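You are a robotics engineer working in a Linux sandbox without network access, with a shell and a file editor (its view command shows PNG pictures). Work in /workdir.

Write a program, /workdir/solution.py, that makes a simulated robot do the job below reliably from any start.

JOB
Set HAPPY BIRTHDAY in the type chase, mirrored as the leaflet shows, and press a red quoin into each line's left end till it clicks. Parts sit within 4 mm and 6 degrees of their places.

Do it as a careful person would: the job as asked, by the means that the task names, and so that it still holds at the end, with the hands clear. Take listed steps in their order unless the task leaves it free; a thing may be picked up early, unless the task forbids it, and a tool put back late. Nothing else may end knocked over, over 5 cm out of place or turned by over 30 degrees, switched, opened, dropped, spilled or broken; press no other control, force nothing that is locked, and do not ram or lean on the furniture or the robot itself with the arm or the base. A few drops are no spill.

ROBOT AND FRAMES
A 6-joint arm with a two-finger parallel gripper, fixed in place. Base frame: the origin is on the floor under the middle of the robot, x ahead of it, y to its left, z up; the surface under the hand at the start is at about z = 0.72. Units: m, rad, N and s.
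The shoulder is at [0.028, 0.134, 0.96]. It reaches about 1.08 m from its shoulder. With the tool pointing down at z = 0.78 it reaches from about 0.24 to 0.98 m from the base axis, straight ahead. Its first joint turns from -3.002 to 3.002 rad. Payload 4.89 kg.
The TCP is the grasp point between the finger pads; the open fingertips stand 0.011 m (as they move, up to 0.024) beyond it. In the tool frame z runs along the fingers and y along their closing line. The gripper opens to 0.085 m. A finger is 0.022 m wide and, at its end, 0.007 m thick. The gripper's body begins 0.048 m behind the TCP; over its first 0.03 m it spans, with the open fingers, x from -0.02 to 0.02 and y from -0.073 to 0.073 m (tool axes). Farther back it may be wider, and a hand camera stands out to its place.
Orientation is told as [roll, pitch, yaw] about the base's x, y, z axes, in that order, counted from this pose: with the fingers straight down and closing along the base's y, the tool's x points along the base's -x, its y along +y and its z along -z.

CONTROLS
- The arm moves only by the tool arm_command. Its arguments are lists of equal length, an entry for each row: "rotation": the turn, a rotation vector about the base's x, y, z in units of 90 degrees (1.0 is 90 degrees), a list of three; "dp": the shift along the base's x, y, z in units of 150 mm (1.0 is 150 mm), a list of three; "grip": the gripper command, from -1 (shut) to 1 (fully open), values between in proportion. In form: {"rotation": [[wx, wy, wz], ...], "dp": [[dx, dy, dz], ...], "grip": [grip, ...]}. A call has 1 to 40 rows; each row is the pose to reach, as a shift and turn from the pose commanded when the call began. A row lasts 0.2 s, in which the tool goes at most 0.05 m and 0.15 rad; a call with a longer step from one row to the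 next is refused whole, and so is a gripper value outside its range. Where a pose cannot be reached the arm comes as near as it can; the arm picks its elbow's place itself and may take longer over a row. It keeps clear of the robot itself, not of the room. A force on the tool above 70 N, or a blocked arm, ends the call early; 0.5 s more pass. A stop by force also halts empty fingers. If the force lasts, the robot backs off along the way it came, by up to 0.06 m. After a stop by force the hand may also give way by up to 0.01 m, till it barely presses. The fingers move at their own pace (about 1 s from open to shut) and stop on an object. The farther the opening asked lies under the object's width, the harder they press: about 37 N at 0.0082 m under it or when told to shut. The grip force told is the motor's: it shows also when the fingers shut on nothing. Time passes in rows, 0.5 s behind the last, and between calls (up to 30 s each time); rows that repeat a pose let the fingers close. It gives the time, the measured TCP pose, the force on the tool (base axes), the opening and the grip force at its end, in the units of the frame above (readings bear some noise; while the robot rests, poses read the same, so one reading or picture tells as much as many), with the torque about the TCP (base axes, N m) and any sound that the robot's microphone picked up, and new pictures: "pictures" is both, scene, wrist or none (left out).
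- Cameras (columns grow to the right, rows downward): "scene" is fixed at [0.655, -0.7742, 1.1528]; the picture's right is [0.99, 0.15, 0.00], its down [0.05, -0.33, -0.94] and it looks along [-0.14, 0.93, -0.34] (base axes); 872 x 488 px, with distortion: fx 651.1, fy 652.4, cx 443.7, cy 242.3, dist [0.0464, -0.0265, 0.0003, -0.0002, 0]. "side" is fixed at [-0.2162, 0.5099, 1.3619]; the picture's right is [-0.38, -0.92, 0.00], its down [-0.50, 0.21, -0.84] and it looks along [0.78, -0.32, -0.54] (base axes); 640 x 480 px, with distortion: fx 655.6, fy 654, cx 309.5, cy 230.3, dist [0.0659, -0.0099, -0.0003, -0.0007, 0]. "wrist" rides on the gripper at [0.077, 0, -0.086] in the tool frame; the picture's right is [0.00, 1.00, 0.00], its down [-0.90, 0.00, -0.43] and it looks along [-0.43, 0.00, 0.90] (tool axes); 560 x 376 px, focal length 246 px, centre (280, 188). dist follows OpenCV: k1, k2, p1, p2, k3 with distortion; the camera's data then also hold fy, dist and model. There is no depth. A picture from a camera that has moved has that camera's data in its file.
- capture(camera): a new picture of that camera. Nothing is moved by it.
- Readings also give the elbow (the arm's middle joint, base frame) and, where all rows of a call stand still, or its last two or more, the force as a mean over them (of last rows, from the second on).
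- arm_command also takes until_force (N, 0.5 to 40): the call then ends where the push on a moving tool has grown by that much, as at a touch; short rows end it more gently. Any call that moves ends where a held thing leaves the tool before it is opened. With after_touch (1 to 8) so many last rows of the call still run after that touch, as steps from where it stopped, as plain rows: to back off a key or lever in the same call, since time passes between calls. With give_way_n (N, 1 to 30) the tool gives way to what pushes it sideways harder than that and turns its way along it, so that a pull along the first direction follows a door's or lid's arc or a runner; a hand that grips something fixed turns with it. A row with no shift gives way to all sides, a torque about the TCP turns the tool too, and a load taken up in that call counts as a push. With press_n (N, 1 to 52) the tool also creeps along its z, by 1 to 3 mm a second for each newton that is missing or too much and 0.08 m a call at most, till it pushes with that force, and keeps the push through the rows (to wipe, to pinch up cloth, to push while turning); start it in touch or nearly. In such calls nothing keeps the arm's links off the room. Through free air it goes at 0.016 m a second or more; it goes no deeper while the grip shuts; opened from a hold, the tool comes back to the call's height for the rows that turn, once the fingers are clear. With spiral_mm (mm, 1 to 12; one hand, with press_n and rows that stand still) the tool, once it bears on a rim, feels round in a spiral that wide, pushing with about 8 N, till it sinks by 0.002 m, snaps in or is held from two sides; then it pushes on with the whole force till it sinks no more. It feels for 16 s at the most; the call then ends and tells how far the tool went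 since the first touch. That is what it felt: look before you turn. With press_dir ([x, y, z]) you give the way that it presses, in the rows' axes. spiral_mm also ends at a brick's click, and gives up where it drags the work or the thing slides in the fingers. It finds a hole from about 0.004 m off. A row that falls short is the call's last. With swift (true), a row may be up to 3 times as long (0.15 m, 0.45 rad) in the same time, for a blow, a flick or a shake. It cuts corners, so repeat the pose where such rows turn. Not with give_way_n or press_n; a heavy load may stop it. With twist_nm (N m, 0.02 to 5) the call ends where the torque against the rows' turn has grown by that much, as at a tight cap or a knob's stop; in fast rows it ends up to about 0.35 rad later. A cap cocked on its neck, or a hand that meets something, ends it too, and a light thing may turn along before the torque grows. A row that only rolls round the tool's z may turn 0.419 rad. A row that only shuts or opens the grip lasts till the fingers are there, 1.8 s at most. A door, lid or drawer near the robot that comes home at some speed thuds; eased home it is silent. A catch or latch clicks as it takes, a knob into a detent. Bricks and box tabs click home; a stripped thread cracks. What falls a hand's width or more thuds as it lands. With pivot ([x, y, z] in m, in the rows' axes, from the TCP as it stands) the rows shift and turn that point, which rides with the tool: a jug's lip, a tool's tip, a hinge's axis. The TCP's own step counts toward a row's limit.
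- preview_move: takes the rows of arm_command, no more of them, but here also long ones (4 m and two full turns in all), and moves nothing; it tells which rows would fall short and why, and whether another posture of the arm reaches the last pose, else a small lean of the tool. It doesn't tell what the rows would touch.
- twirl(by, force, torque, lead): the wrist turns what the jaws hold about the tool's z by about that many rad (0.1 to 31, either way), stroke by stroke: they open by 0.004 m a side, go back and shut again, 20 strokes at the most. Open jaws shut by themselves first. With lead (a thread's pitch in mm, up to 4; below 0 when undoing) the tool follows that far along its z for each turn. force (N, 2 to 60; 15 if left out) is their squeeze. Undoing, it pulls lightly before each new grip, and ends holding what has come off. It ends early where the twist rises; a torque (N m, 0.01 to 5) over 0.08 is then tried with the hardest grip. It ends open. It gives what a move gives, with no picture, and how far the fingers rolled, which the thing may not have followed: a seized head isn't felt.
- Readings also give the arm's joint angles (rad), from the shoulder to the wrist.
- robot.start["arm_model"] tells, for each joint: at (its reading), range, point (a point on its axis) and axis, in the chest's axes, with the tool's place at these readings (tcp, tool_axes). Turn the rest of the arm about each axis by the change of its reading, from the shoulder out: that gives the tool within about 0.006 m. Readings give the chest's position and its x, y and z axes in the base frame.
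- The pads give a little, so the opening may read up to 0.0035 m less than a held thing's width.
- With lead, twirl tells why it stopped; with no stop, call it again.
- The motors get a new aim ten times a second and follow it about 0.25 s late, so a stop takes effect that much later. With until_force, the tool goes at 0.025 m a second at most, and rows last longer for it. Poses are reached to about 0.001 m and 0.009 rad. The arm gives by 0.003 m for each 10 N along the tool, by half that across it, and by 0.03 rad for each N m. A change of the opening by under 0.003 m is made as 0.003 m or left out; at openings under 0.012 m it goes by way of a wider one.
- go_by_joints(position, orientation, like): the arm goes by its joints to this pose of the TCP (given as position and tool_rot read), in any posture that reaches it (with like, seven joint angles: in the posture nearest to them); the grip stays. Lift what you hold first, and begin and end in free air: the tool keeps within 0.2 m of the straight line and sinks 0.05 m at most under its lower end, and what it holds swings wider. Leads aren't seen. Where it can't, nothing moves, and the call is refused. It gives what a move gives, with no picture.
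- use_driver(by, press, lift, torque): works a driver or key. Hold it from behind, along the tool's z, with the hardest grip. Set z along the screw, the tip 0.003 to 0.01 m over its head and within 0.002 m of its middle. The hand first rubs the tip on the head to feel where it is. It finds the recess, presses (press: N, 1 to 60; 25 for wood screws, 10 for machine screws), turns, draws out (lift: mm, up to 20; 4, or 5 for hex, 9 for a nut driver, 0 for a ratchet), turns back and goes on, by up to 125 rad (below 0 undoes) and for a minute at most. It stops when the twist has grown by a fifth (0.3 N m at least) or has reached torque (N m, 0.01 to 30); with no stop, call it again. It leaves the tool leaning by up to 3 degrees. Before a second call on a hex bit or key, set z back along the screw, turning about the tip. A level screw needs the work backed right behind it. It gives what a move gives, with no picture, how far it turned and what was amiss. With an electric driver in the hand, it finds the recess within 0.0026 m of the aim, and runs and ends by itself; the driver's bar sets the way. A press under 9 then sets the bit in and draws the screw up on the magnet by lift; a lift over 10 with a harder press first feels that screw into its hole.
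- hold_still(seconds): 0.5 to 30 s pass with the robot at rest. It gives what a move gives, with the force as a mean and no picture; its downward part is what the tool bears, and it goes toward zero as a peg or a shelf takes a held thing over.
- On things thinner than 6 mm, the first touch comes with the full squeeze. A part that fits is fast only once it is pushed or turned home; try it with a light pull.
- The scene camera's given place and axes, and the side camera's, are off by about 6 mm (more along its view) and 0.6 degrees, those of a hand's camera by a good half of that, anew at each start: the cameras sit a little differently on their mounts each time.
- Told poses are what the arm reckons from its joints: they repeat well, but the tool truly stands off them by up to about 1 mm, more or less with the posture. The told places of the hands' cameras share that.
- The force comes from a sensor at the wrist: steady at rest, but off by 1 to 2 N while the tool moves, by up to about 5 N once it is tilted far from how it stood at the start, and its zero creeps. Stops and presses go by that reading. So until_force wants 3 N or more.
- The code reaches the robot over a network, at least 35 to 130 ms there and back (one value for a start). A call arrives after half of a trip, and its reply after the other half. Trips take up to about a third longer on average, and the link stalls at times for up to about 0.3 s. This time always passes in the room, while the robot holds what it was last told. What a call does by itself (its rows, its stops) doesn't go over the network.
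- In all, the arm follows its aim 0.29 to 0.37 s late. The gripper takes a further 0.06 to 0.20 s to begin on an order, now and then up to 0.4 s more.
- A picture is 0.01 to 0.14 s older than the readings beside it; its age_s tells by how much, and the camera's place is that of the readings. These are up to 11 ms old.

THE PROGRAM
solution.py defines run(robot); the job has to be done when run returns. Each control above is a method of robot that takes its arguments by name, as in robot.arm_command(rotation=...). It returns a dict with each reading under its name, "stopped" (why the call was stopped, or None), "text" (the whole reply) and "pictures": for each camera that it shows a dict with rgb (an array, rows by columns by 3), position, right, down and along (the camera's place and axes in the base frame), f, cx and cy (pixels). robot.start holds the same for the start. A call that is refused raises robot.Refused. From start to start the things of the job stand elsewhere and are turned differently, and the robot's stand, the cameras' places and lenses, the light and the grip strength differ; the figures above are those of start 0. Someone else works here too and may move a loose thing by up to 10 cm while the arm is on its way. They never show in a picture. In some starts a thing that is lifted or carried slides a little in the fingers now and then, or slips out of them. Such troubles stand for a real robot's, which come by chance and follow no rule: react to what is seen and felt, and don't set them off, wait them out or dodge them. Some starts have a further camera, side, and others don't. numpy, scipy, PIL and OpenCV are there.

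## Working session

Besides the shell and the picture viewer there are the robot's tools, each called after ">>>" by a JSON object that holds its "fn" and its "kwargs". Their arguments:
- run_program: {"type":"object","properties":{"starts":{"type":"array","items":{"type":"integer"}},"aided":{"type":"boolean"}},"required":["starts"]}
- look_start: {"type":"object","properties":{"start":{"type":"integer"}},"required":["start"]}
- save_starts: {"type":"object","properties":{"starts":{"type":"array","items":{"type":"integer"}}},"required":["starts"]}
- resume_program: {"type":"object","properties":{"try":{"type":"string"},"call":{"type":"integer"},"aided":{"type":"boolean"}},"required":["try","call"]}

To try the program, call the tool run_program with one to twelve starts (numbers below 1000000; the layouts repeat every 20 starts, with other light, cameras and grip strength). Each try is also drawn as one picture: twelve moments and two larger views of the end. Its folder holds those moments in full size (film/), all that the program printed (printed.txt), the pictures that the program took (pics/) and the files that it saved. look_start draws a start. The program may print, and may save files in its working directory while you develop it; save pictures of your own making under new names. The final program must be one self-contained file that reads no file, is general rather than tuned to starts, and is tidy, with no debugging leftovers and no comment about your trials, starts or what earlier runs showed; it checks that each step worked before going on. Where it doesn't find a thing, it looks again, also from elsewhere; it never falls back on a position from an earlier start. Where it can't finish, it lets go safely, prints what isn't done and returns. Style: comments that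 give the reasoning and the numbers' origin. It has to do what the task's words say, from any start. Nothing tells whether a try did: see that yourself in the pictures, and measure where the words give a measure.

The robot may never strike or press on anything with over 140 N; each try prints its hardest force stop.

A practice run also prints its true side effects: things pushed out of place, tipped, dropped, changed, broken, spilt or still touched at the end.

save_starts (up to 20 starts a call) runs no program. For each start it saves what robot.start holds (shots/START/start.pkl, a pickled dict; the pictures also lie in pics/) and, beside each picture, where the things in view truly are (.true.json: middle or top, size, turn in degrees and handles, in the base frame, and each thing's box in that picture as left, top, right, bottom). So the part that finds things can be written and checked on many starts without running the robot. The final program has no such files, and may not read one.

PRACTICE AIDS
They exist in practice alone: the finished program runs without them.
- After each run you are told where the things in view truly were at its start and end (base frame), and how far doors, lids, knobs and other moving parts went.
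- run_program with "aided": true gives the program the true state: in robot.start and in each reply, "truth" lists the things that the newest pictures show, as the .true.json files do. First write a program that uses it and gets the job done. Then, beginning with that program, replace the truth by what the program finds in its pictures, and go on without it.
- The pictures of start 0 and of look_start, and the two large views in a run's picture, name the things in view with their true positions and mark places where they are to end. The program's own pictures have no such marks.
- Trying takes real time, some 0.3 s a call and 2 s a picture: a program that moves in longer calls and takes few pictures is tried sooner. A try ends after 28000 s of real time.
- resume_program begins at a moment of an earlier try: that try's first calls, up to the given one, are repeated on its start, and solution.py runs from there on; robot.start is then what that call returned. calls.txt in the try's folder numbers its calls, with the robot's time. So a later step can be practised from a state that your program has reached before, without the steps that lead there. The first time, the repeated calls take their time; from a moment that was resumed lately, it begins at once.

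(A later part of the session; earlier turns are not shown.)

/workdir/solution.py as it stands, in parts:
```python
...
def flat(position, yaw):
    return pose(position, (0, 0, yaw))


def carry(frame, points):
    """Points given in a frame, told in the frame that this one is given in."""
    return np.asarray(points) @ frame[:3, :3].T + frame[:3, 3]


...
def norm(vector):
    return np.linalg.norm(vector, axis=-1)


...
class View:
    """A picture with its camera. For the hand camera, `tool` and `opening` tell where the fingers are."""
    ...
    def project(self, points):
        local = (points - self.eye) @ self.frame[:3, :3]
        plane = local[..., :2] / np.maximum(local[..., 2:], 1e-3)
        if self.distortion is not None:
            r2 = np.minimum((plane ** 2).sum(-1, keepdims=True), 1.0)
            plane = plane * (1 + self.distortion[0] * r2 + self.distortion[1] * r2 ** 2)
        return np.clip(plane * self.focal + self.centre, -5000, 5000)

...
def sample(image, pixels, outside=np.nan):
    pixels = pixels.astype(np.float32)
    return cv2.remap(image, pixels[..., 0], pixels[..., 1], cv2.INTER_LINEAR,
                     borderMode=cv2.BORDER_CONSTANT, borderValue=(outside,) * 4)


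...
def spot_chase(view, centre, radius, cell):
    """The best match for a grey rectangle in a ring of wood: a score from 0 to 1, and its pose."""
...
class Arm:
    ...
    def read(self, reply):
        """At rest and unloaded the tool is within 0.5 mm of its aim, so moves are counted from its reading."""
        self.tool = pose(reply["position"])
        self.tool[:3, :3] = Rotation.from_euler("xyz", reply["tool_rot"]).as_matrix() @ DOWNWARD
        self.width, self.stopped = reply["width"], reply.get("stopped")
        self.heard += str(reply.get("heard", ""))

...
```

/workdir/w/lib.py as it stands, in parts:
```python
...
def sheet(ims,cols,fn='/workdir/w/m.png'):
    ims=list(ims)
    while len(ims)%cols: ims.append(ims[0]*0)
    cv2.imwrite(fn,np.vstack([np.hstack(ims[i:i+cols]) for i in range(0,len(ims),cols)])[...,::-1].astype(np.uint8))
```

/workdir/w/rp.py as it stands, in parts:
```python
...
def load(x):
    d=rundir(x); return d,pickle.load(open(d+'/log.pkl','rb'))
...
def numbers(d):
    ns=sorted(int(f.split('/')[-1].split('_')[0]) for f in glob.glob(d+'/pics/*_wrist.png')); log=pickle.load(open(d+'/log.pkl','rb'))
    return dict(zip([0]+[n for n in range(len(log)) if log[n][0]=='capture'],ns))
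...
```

```bash
cd /workdir/w && cat > z3.py <<'E'
from lib import *
import json,os
tiles=[]
for d in sorted(glob.glob('/workdir/runs/01[89]_*')):
    assert open(d+'/solution.py').read()==open('/workdir/solution.py').read()
    fs=sorted(glob.glob(d+'/pics/*_wrist.png'),key=lambda f:int(os.path.basename(f).split('_')[0]))[-4:]
    ims=[]
    for f in fs:
        j=json.load(open(f[:-4]+'.json')); j=j.get('wrist',j); j['rgb']=cv2.imread(f)[...,::-1]
        ims.append(View(j))
    v=ims[-1]
    rough=max((spot_chase(w,np.r_[w.eye[:2],0.744],0.3,0.003) for w in ims),key=lambda s:s[0])[1]
    if rough[:2,1]@rough[:2,3]<0: rough=rough@flat((0,0,0),np.pi)
    v=min(ims,key=lambda w:norm((w.eye-carry(rough,(-0.03,-0.05,0)))[:2]))
    x,y=np.meshgrid(np.arange(-0.15,0.15,0.00075),np.arange(0.08,-0.08,-0.00075))
    t=sample(v.rgb,v.project(carry(rough,np.dstack([x,y,0*x+0.012]))),0).clip(0,255).astype(np.uint8).copy()
    cv2.putText(t,d[-4:],(4,16),0,0.55,(0,255,0),2); tiles.append(t)
sheet(tiles,4)
E
python z3.py; cd ..; cat runs/01[89]_*/printed.txt | sed 's/^[A-Za-z]*: //' | sort | uniq -c | sort -rn; grep -l slipped runs/01[89]_*/printed.txt | wc -l; ls runs/019_start4417/pics | head -14
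```

```text
     41 moving it to a free spot first
     20 HAPPY BIRTHDAY is set and both quoins have clicked.
     11 the part slipped out of the fingers
      4 the part has slid in the fingers
      1 the fingers shut to 24 mm instead of 36
      1 the fingers didn't get down round the part
      1 not where it was; looking round
8
000_scene.json
000_scene.png
000_side.json
000_side.png
000_wrist.json
000_wrist.png
003_wrist.json
003_wrist.png
006_wrist.json
006_wrist.png
012_wrist.json
012_wrist.png
014_wrist.json
014_wrist.png
```

View /workdir/runs/019_start4416/film.png

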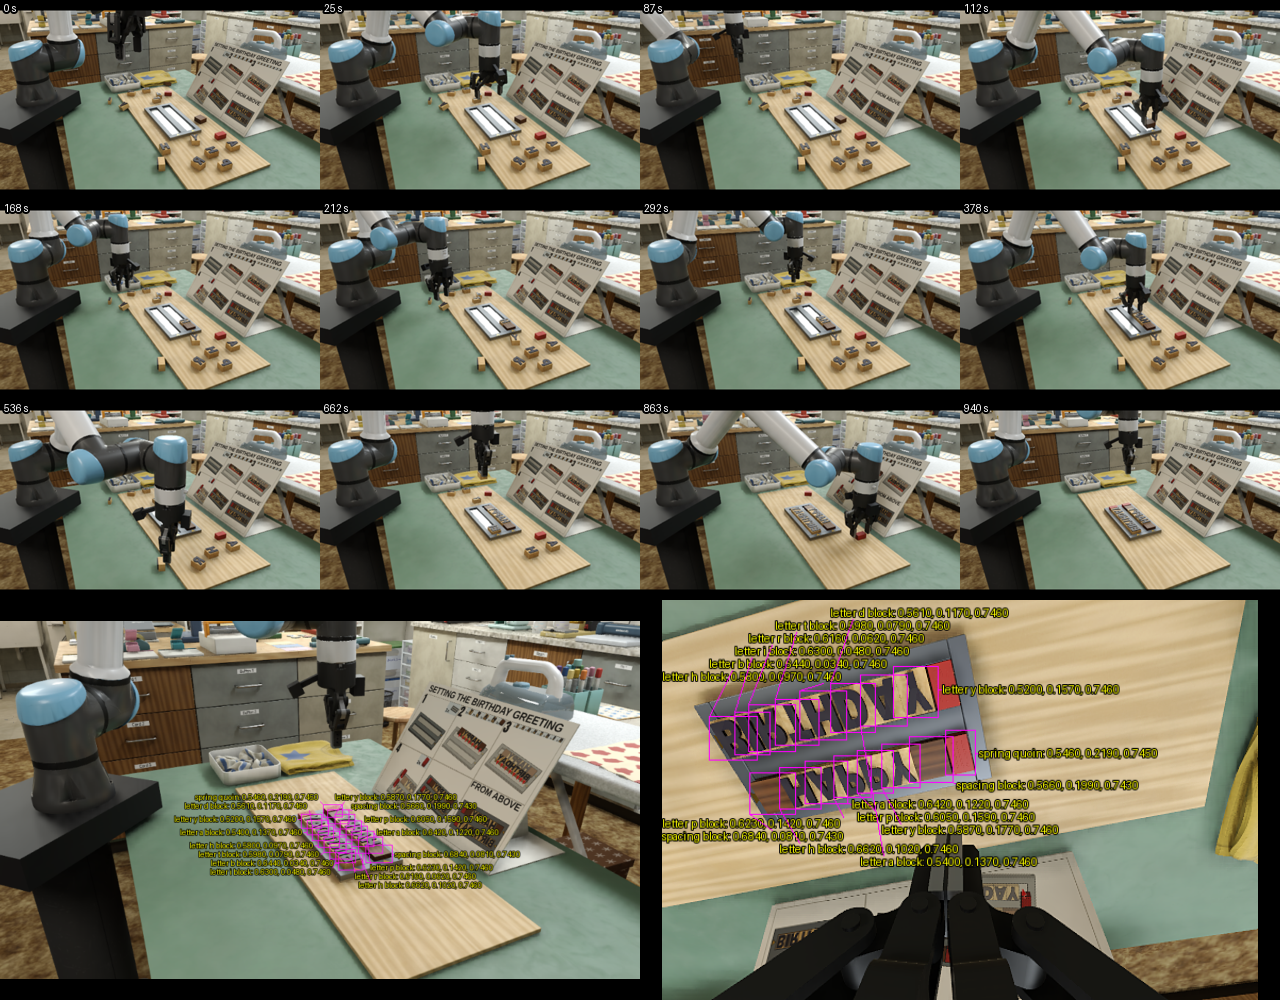

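View /workdir/w/m.png

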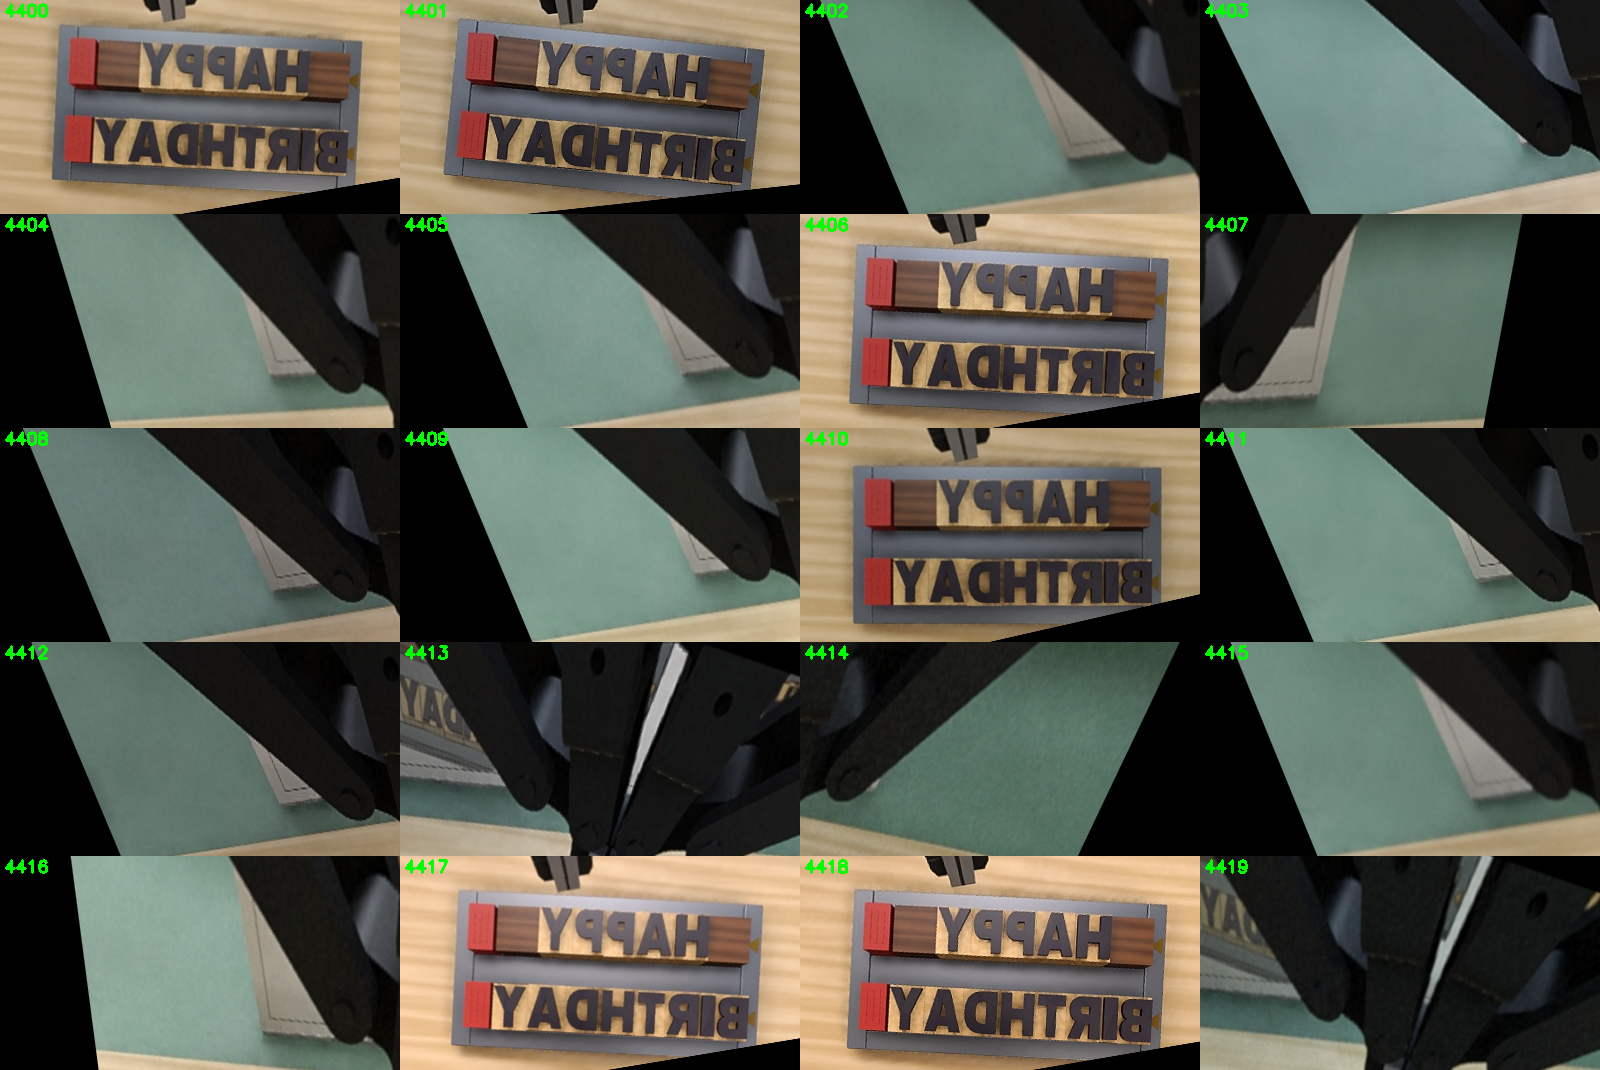

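```bash
cd /workdir/w && python - <<'E'
import cv2,glob,os,numpy as np
d='/workdir/runs/019_start4417'
fs=sorted(glob.glob(d+'/pics/*_wrist.png'),key=lambda f:int(os.path.basename(f).split('_')[0]))
ims=[cv2.resize(cv2.imread(f),None,fx=1.5,fy=1.5,interpolation=cv2.INTER_CUBIC) for f in (fs[9],fs[11],fs[12],fs[-1])]
cv2.imwrite('leaf.png',np.vstack([np.hstack(ims[:2]),np.hstack(ims[2:])]))
E
```

```text
(no output)
```

View /workdir/w/leaf.png

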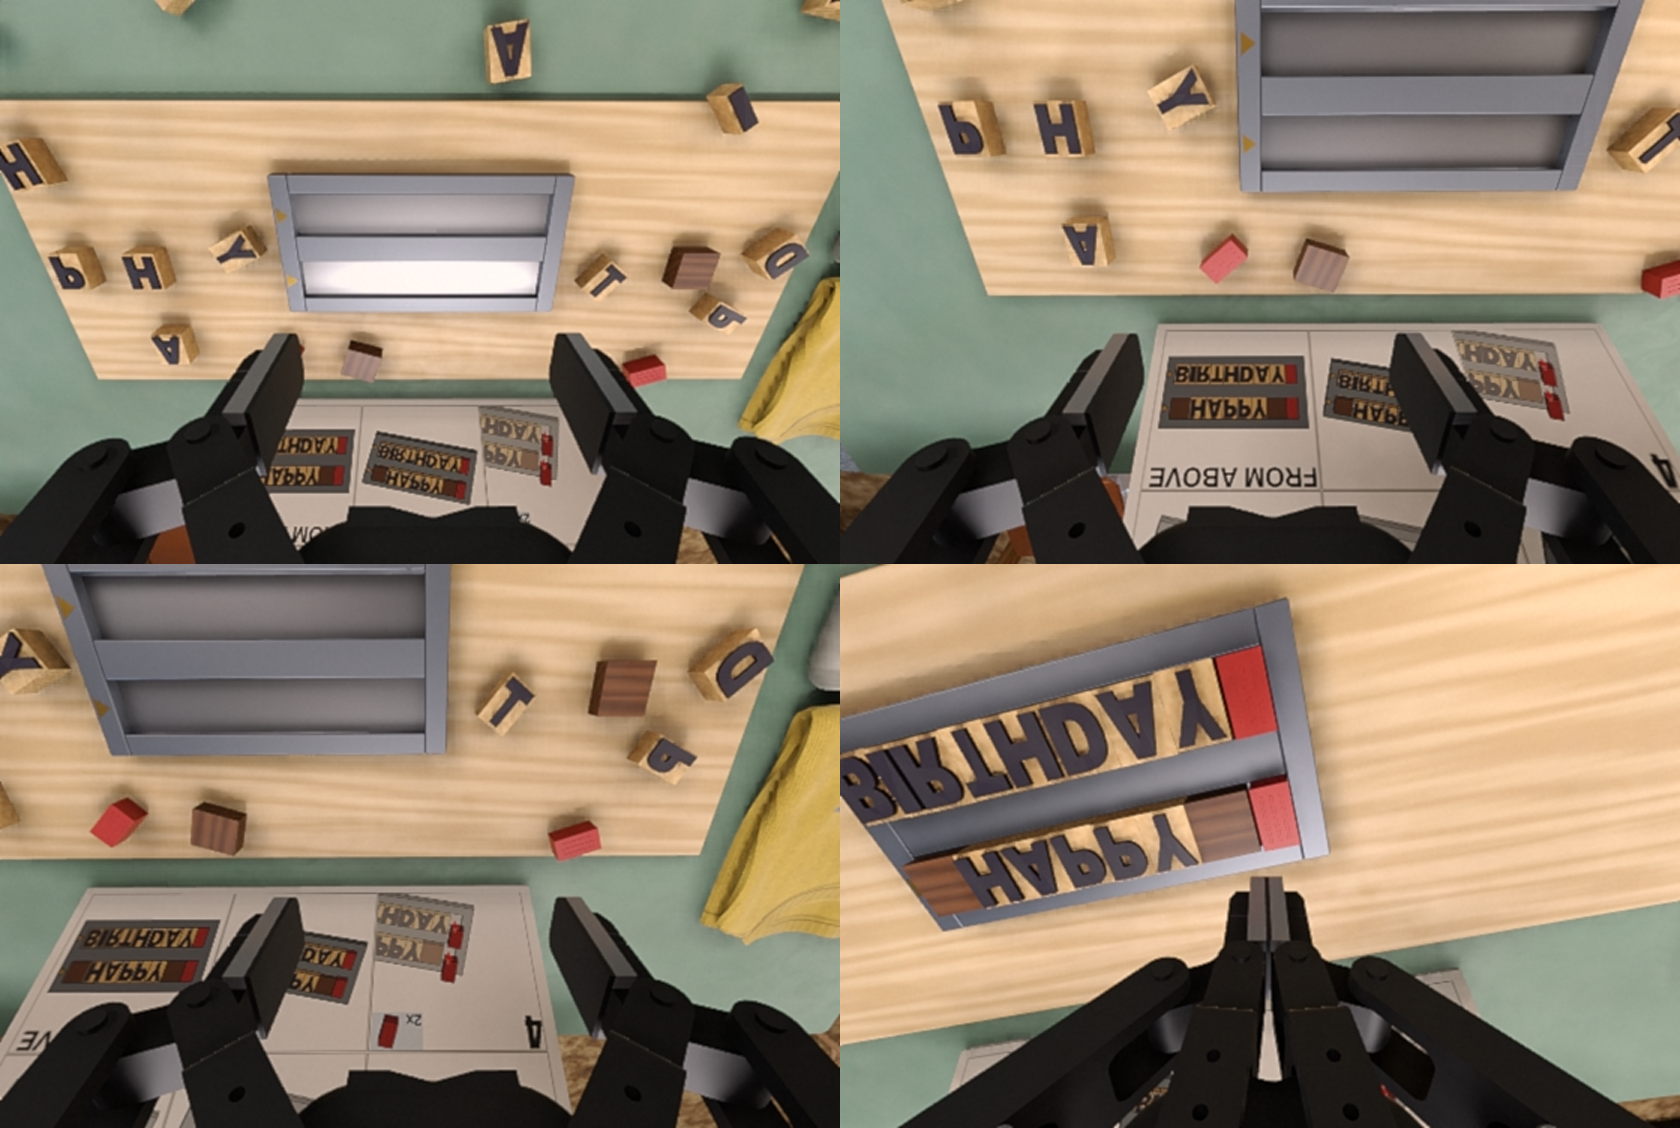

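```bash
cd /workdir/w && cat > z3.py <<'E'
from lib import *
import json,os
# true end place of the B block (from the run reports) gives the chase's place
B={0:(608,70,-45),1:(531,580,0),2:(431,579,0),3:(643,34,-45),4:(531,579,0),5:(481,479,0),6:(531,579,0),7:(581,530,0),8:(531,479,0),9:(531,480,0),
10:(431,629,0),11:(644,105,-45),12:(531,479,0),13:(431,630,0),14:(431,479,0),15:(531,479,0),16:(644,34,-45),17:(531,529,0),18:(481,479,0),19:(581,529,0)}
tiles=[]
for d in sorted(glob.glob('/workdir/runs/01[89]_*')):
    bx,by,yaw=B[int(d[-2:])]; chase=flat((bx/1000,by/1000,0.744),np.radians(yaw))@flat((-0.0988,0.0308,0),0)
    ims=[]
    for f in sorted(glob.glob(d+'/pics/*_wrist.png'),key=lambda f:int(os.path.basename(f).split('_')[0]))[-4:]:
        j=json.load(open(f[:-4]+'.json')); j=j.get('wrist',j); j['rgb']=cv2.imread(f)[...,::-1]; ims.append(View(j))
    v=min(ims,key=lambda w:norm((w.eye-carry(chase,(-0.03,-0.05,0)))[:2]))
    x,y=np.meshgrid(np.arange(-0.15,0.15,0.00075),np.arange(0.08,-0.08,-0.00075))
    t=sample(v.rgb,v.project(carry(chase,np.dstack([x,y,0*x+0.012]))),0).clip(0,255).astype(np.uint8).copy()
    cv2.putText(t,d[-4:],(4,16),0,0.55,(0,255,0),2); tiles.append(t)
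sheet(tiles,4)
E
python z3.py; cd ..; grep -l "chase wasn't where" runs/*/dbg.txt runs/*/printed.txt 2>/dev/null; echo "--- slips:"; grep -c slipped runs/01[89]_*/printed.txt | grep -v ':0'; md5sum solution.py
```

```text
runs/010_start228/dbg.txt
runs/010_start228/printed.txt
--- slips:
runs/018_start4401/printed.txt:2
runs/018_start4402/printed.txt:1
runs/018_start4403/printed.txt:1
runs/018_start4404/printed.txt:1
runs/018_start4406/printed.txt:2
runs/019_start4411/printed.txt:1
runs/019_start4412/printed.txt:1
runs/019_start4415/printed.txt:2
ba3a7fcb93ac6c4a60aaf9c3bce9906d  solution.py
```

View /workdir/w/m.png

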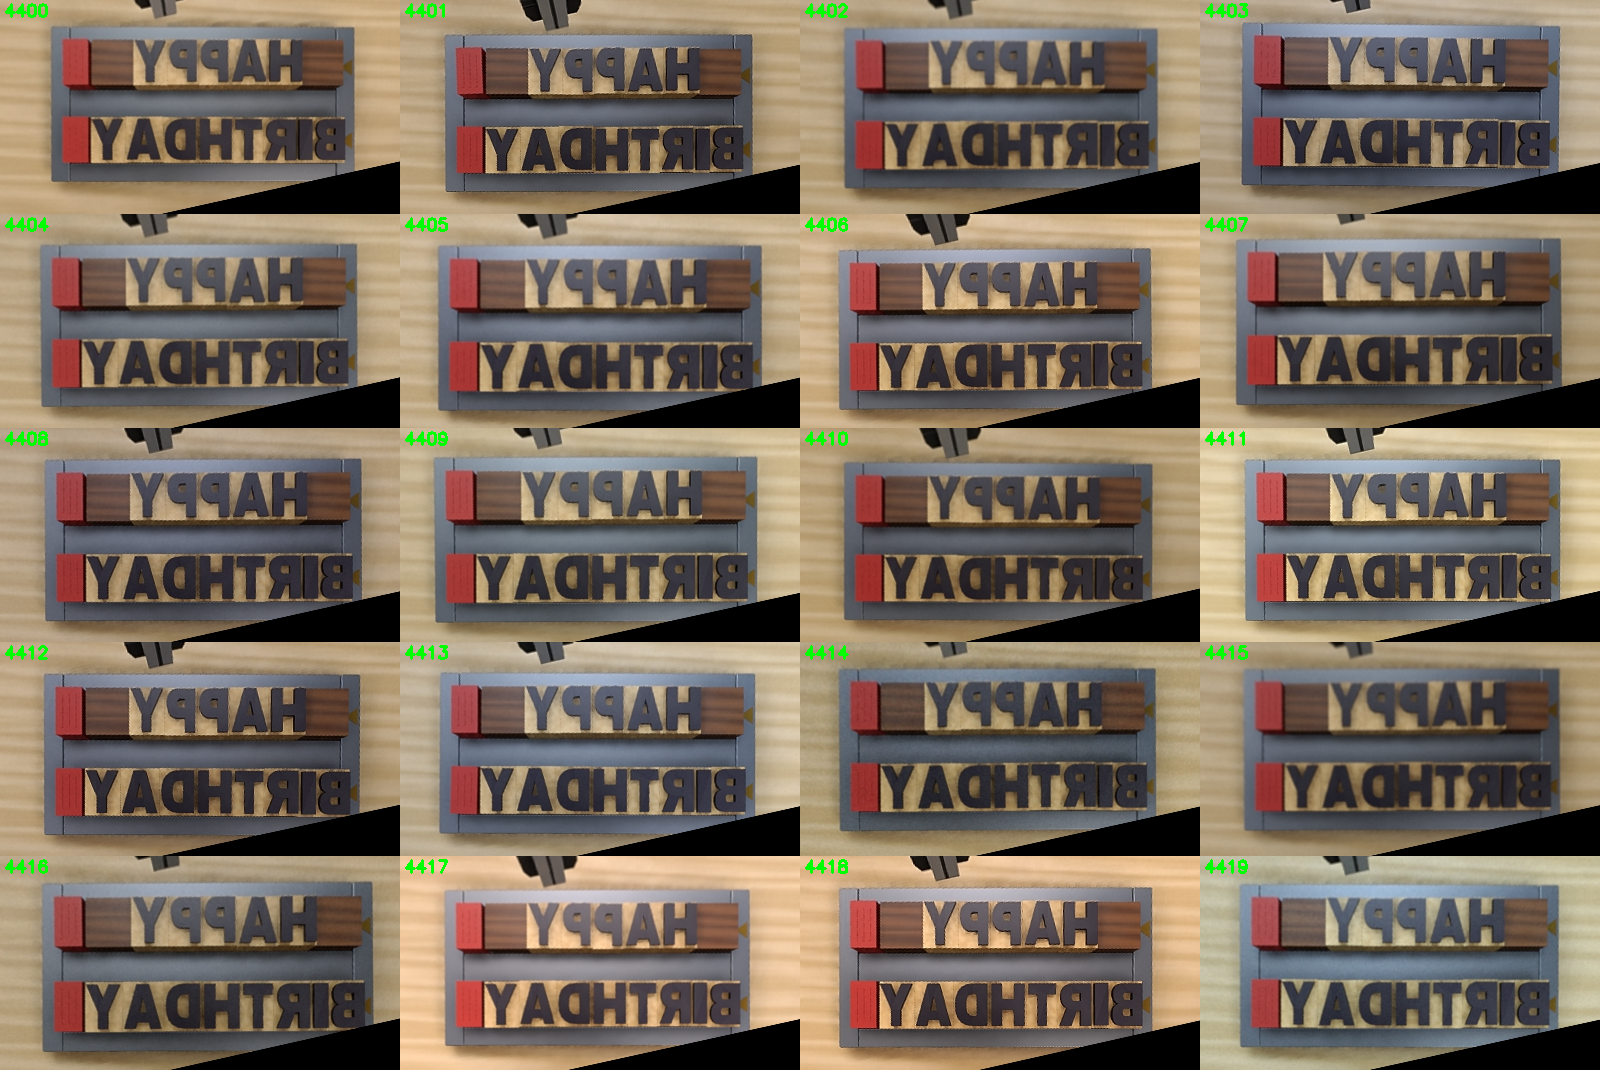

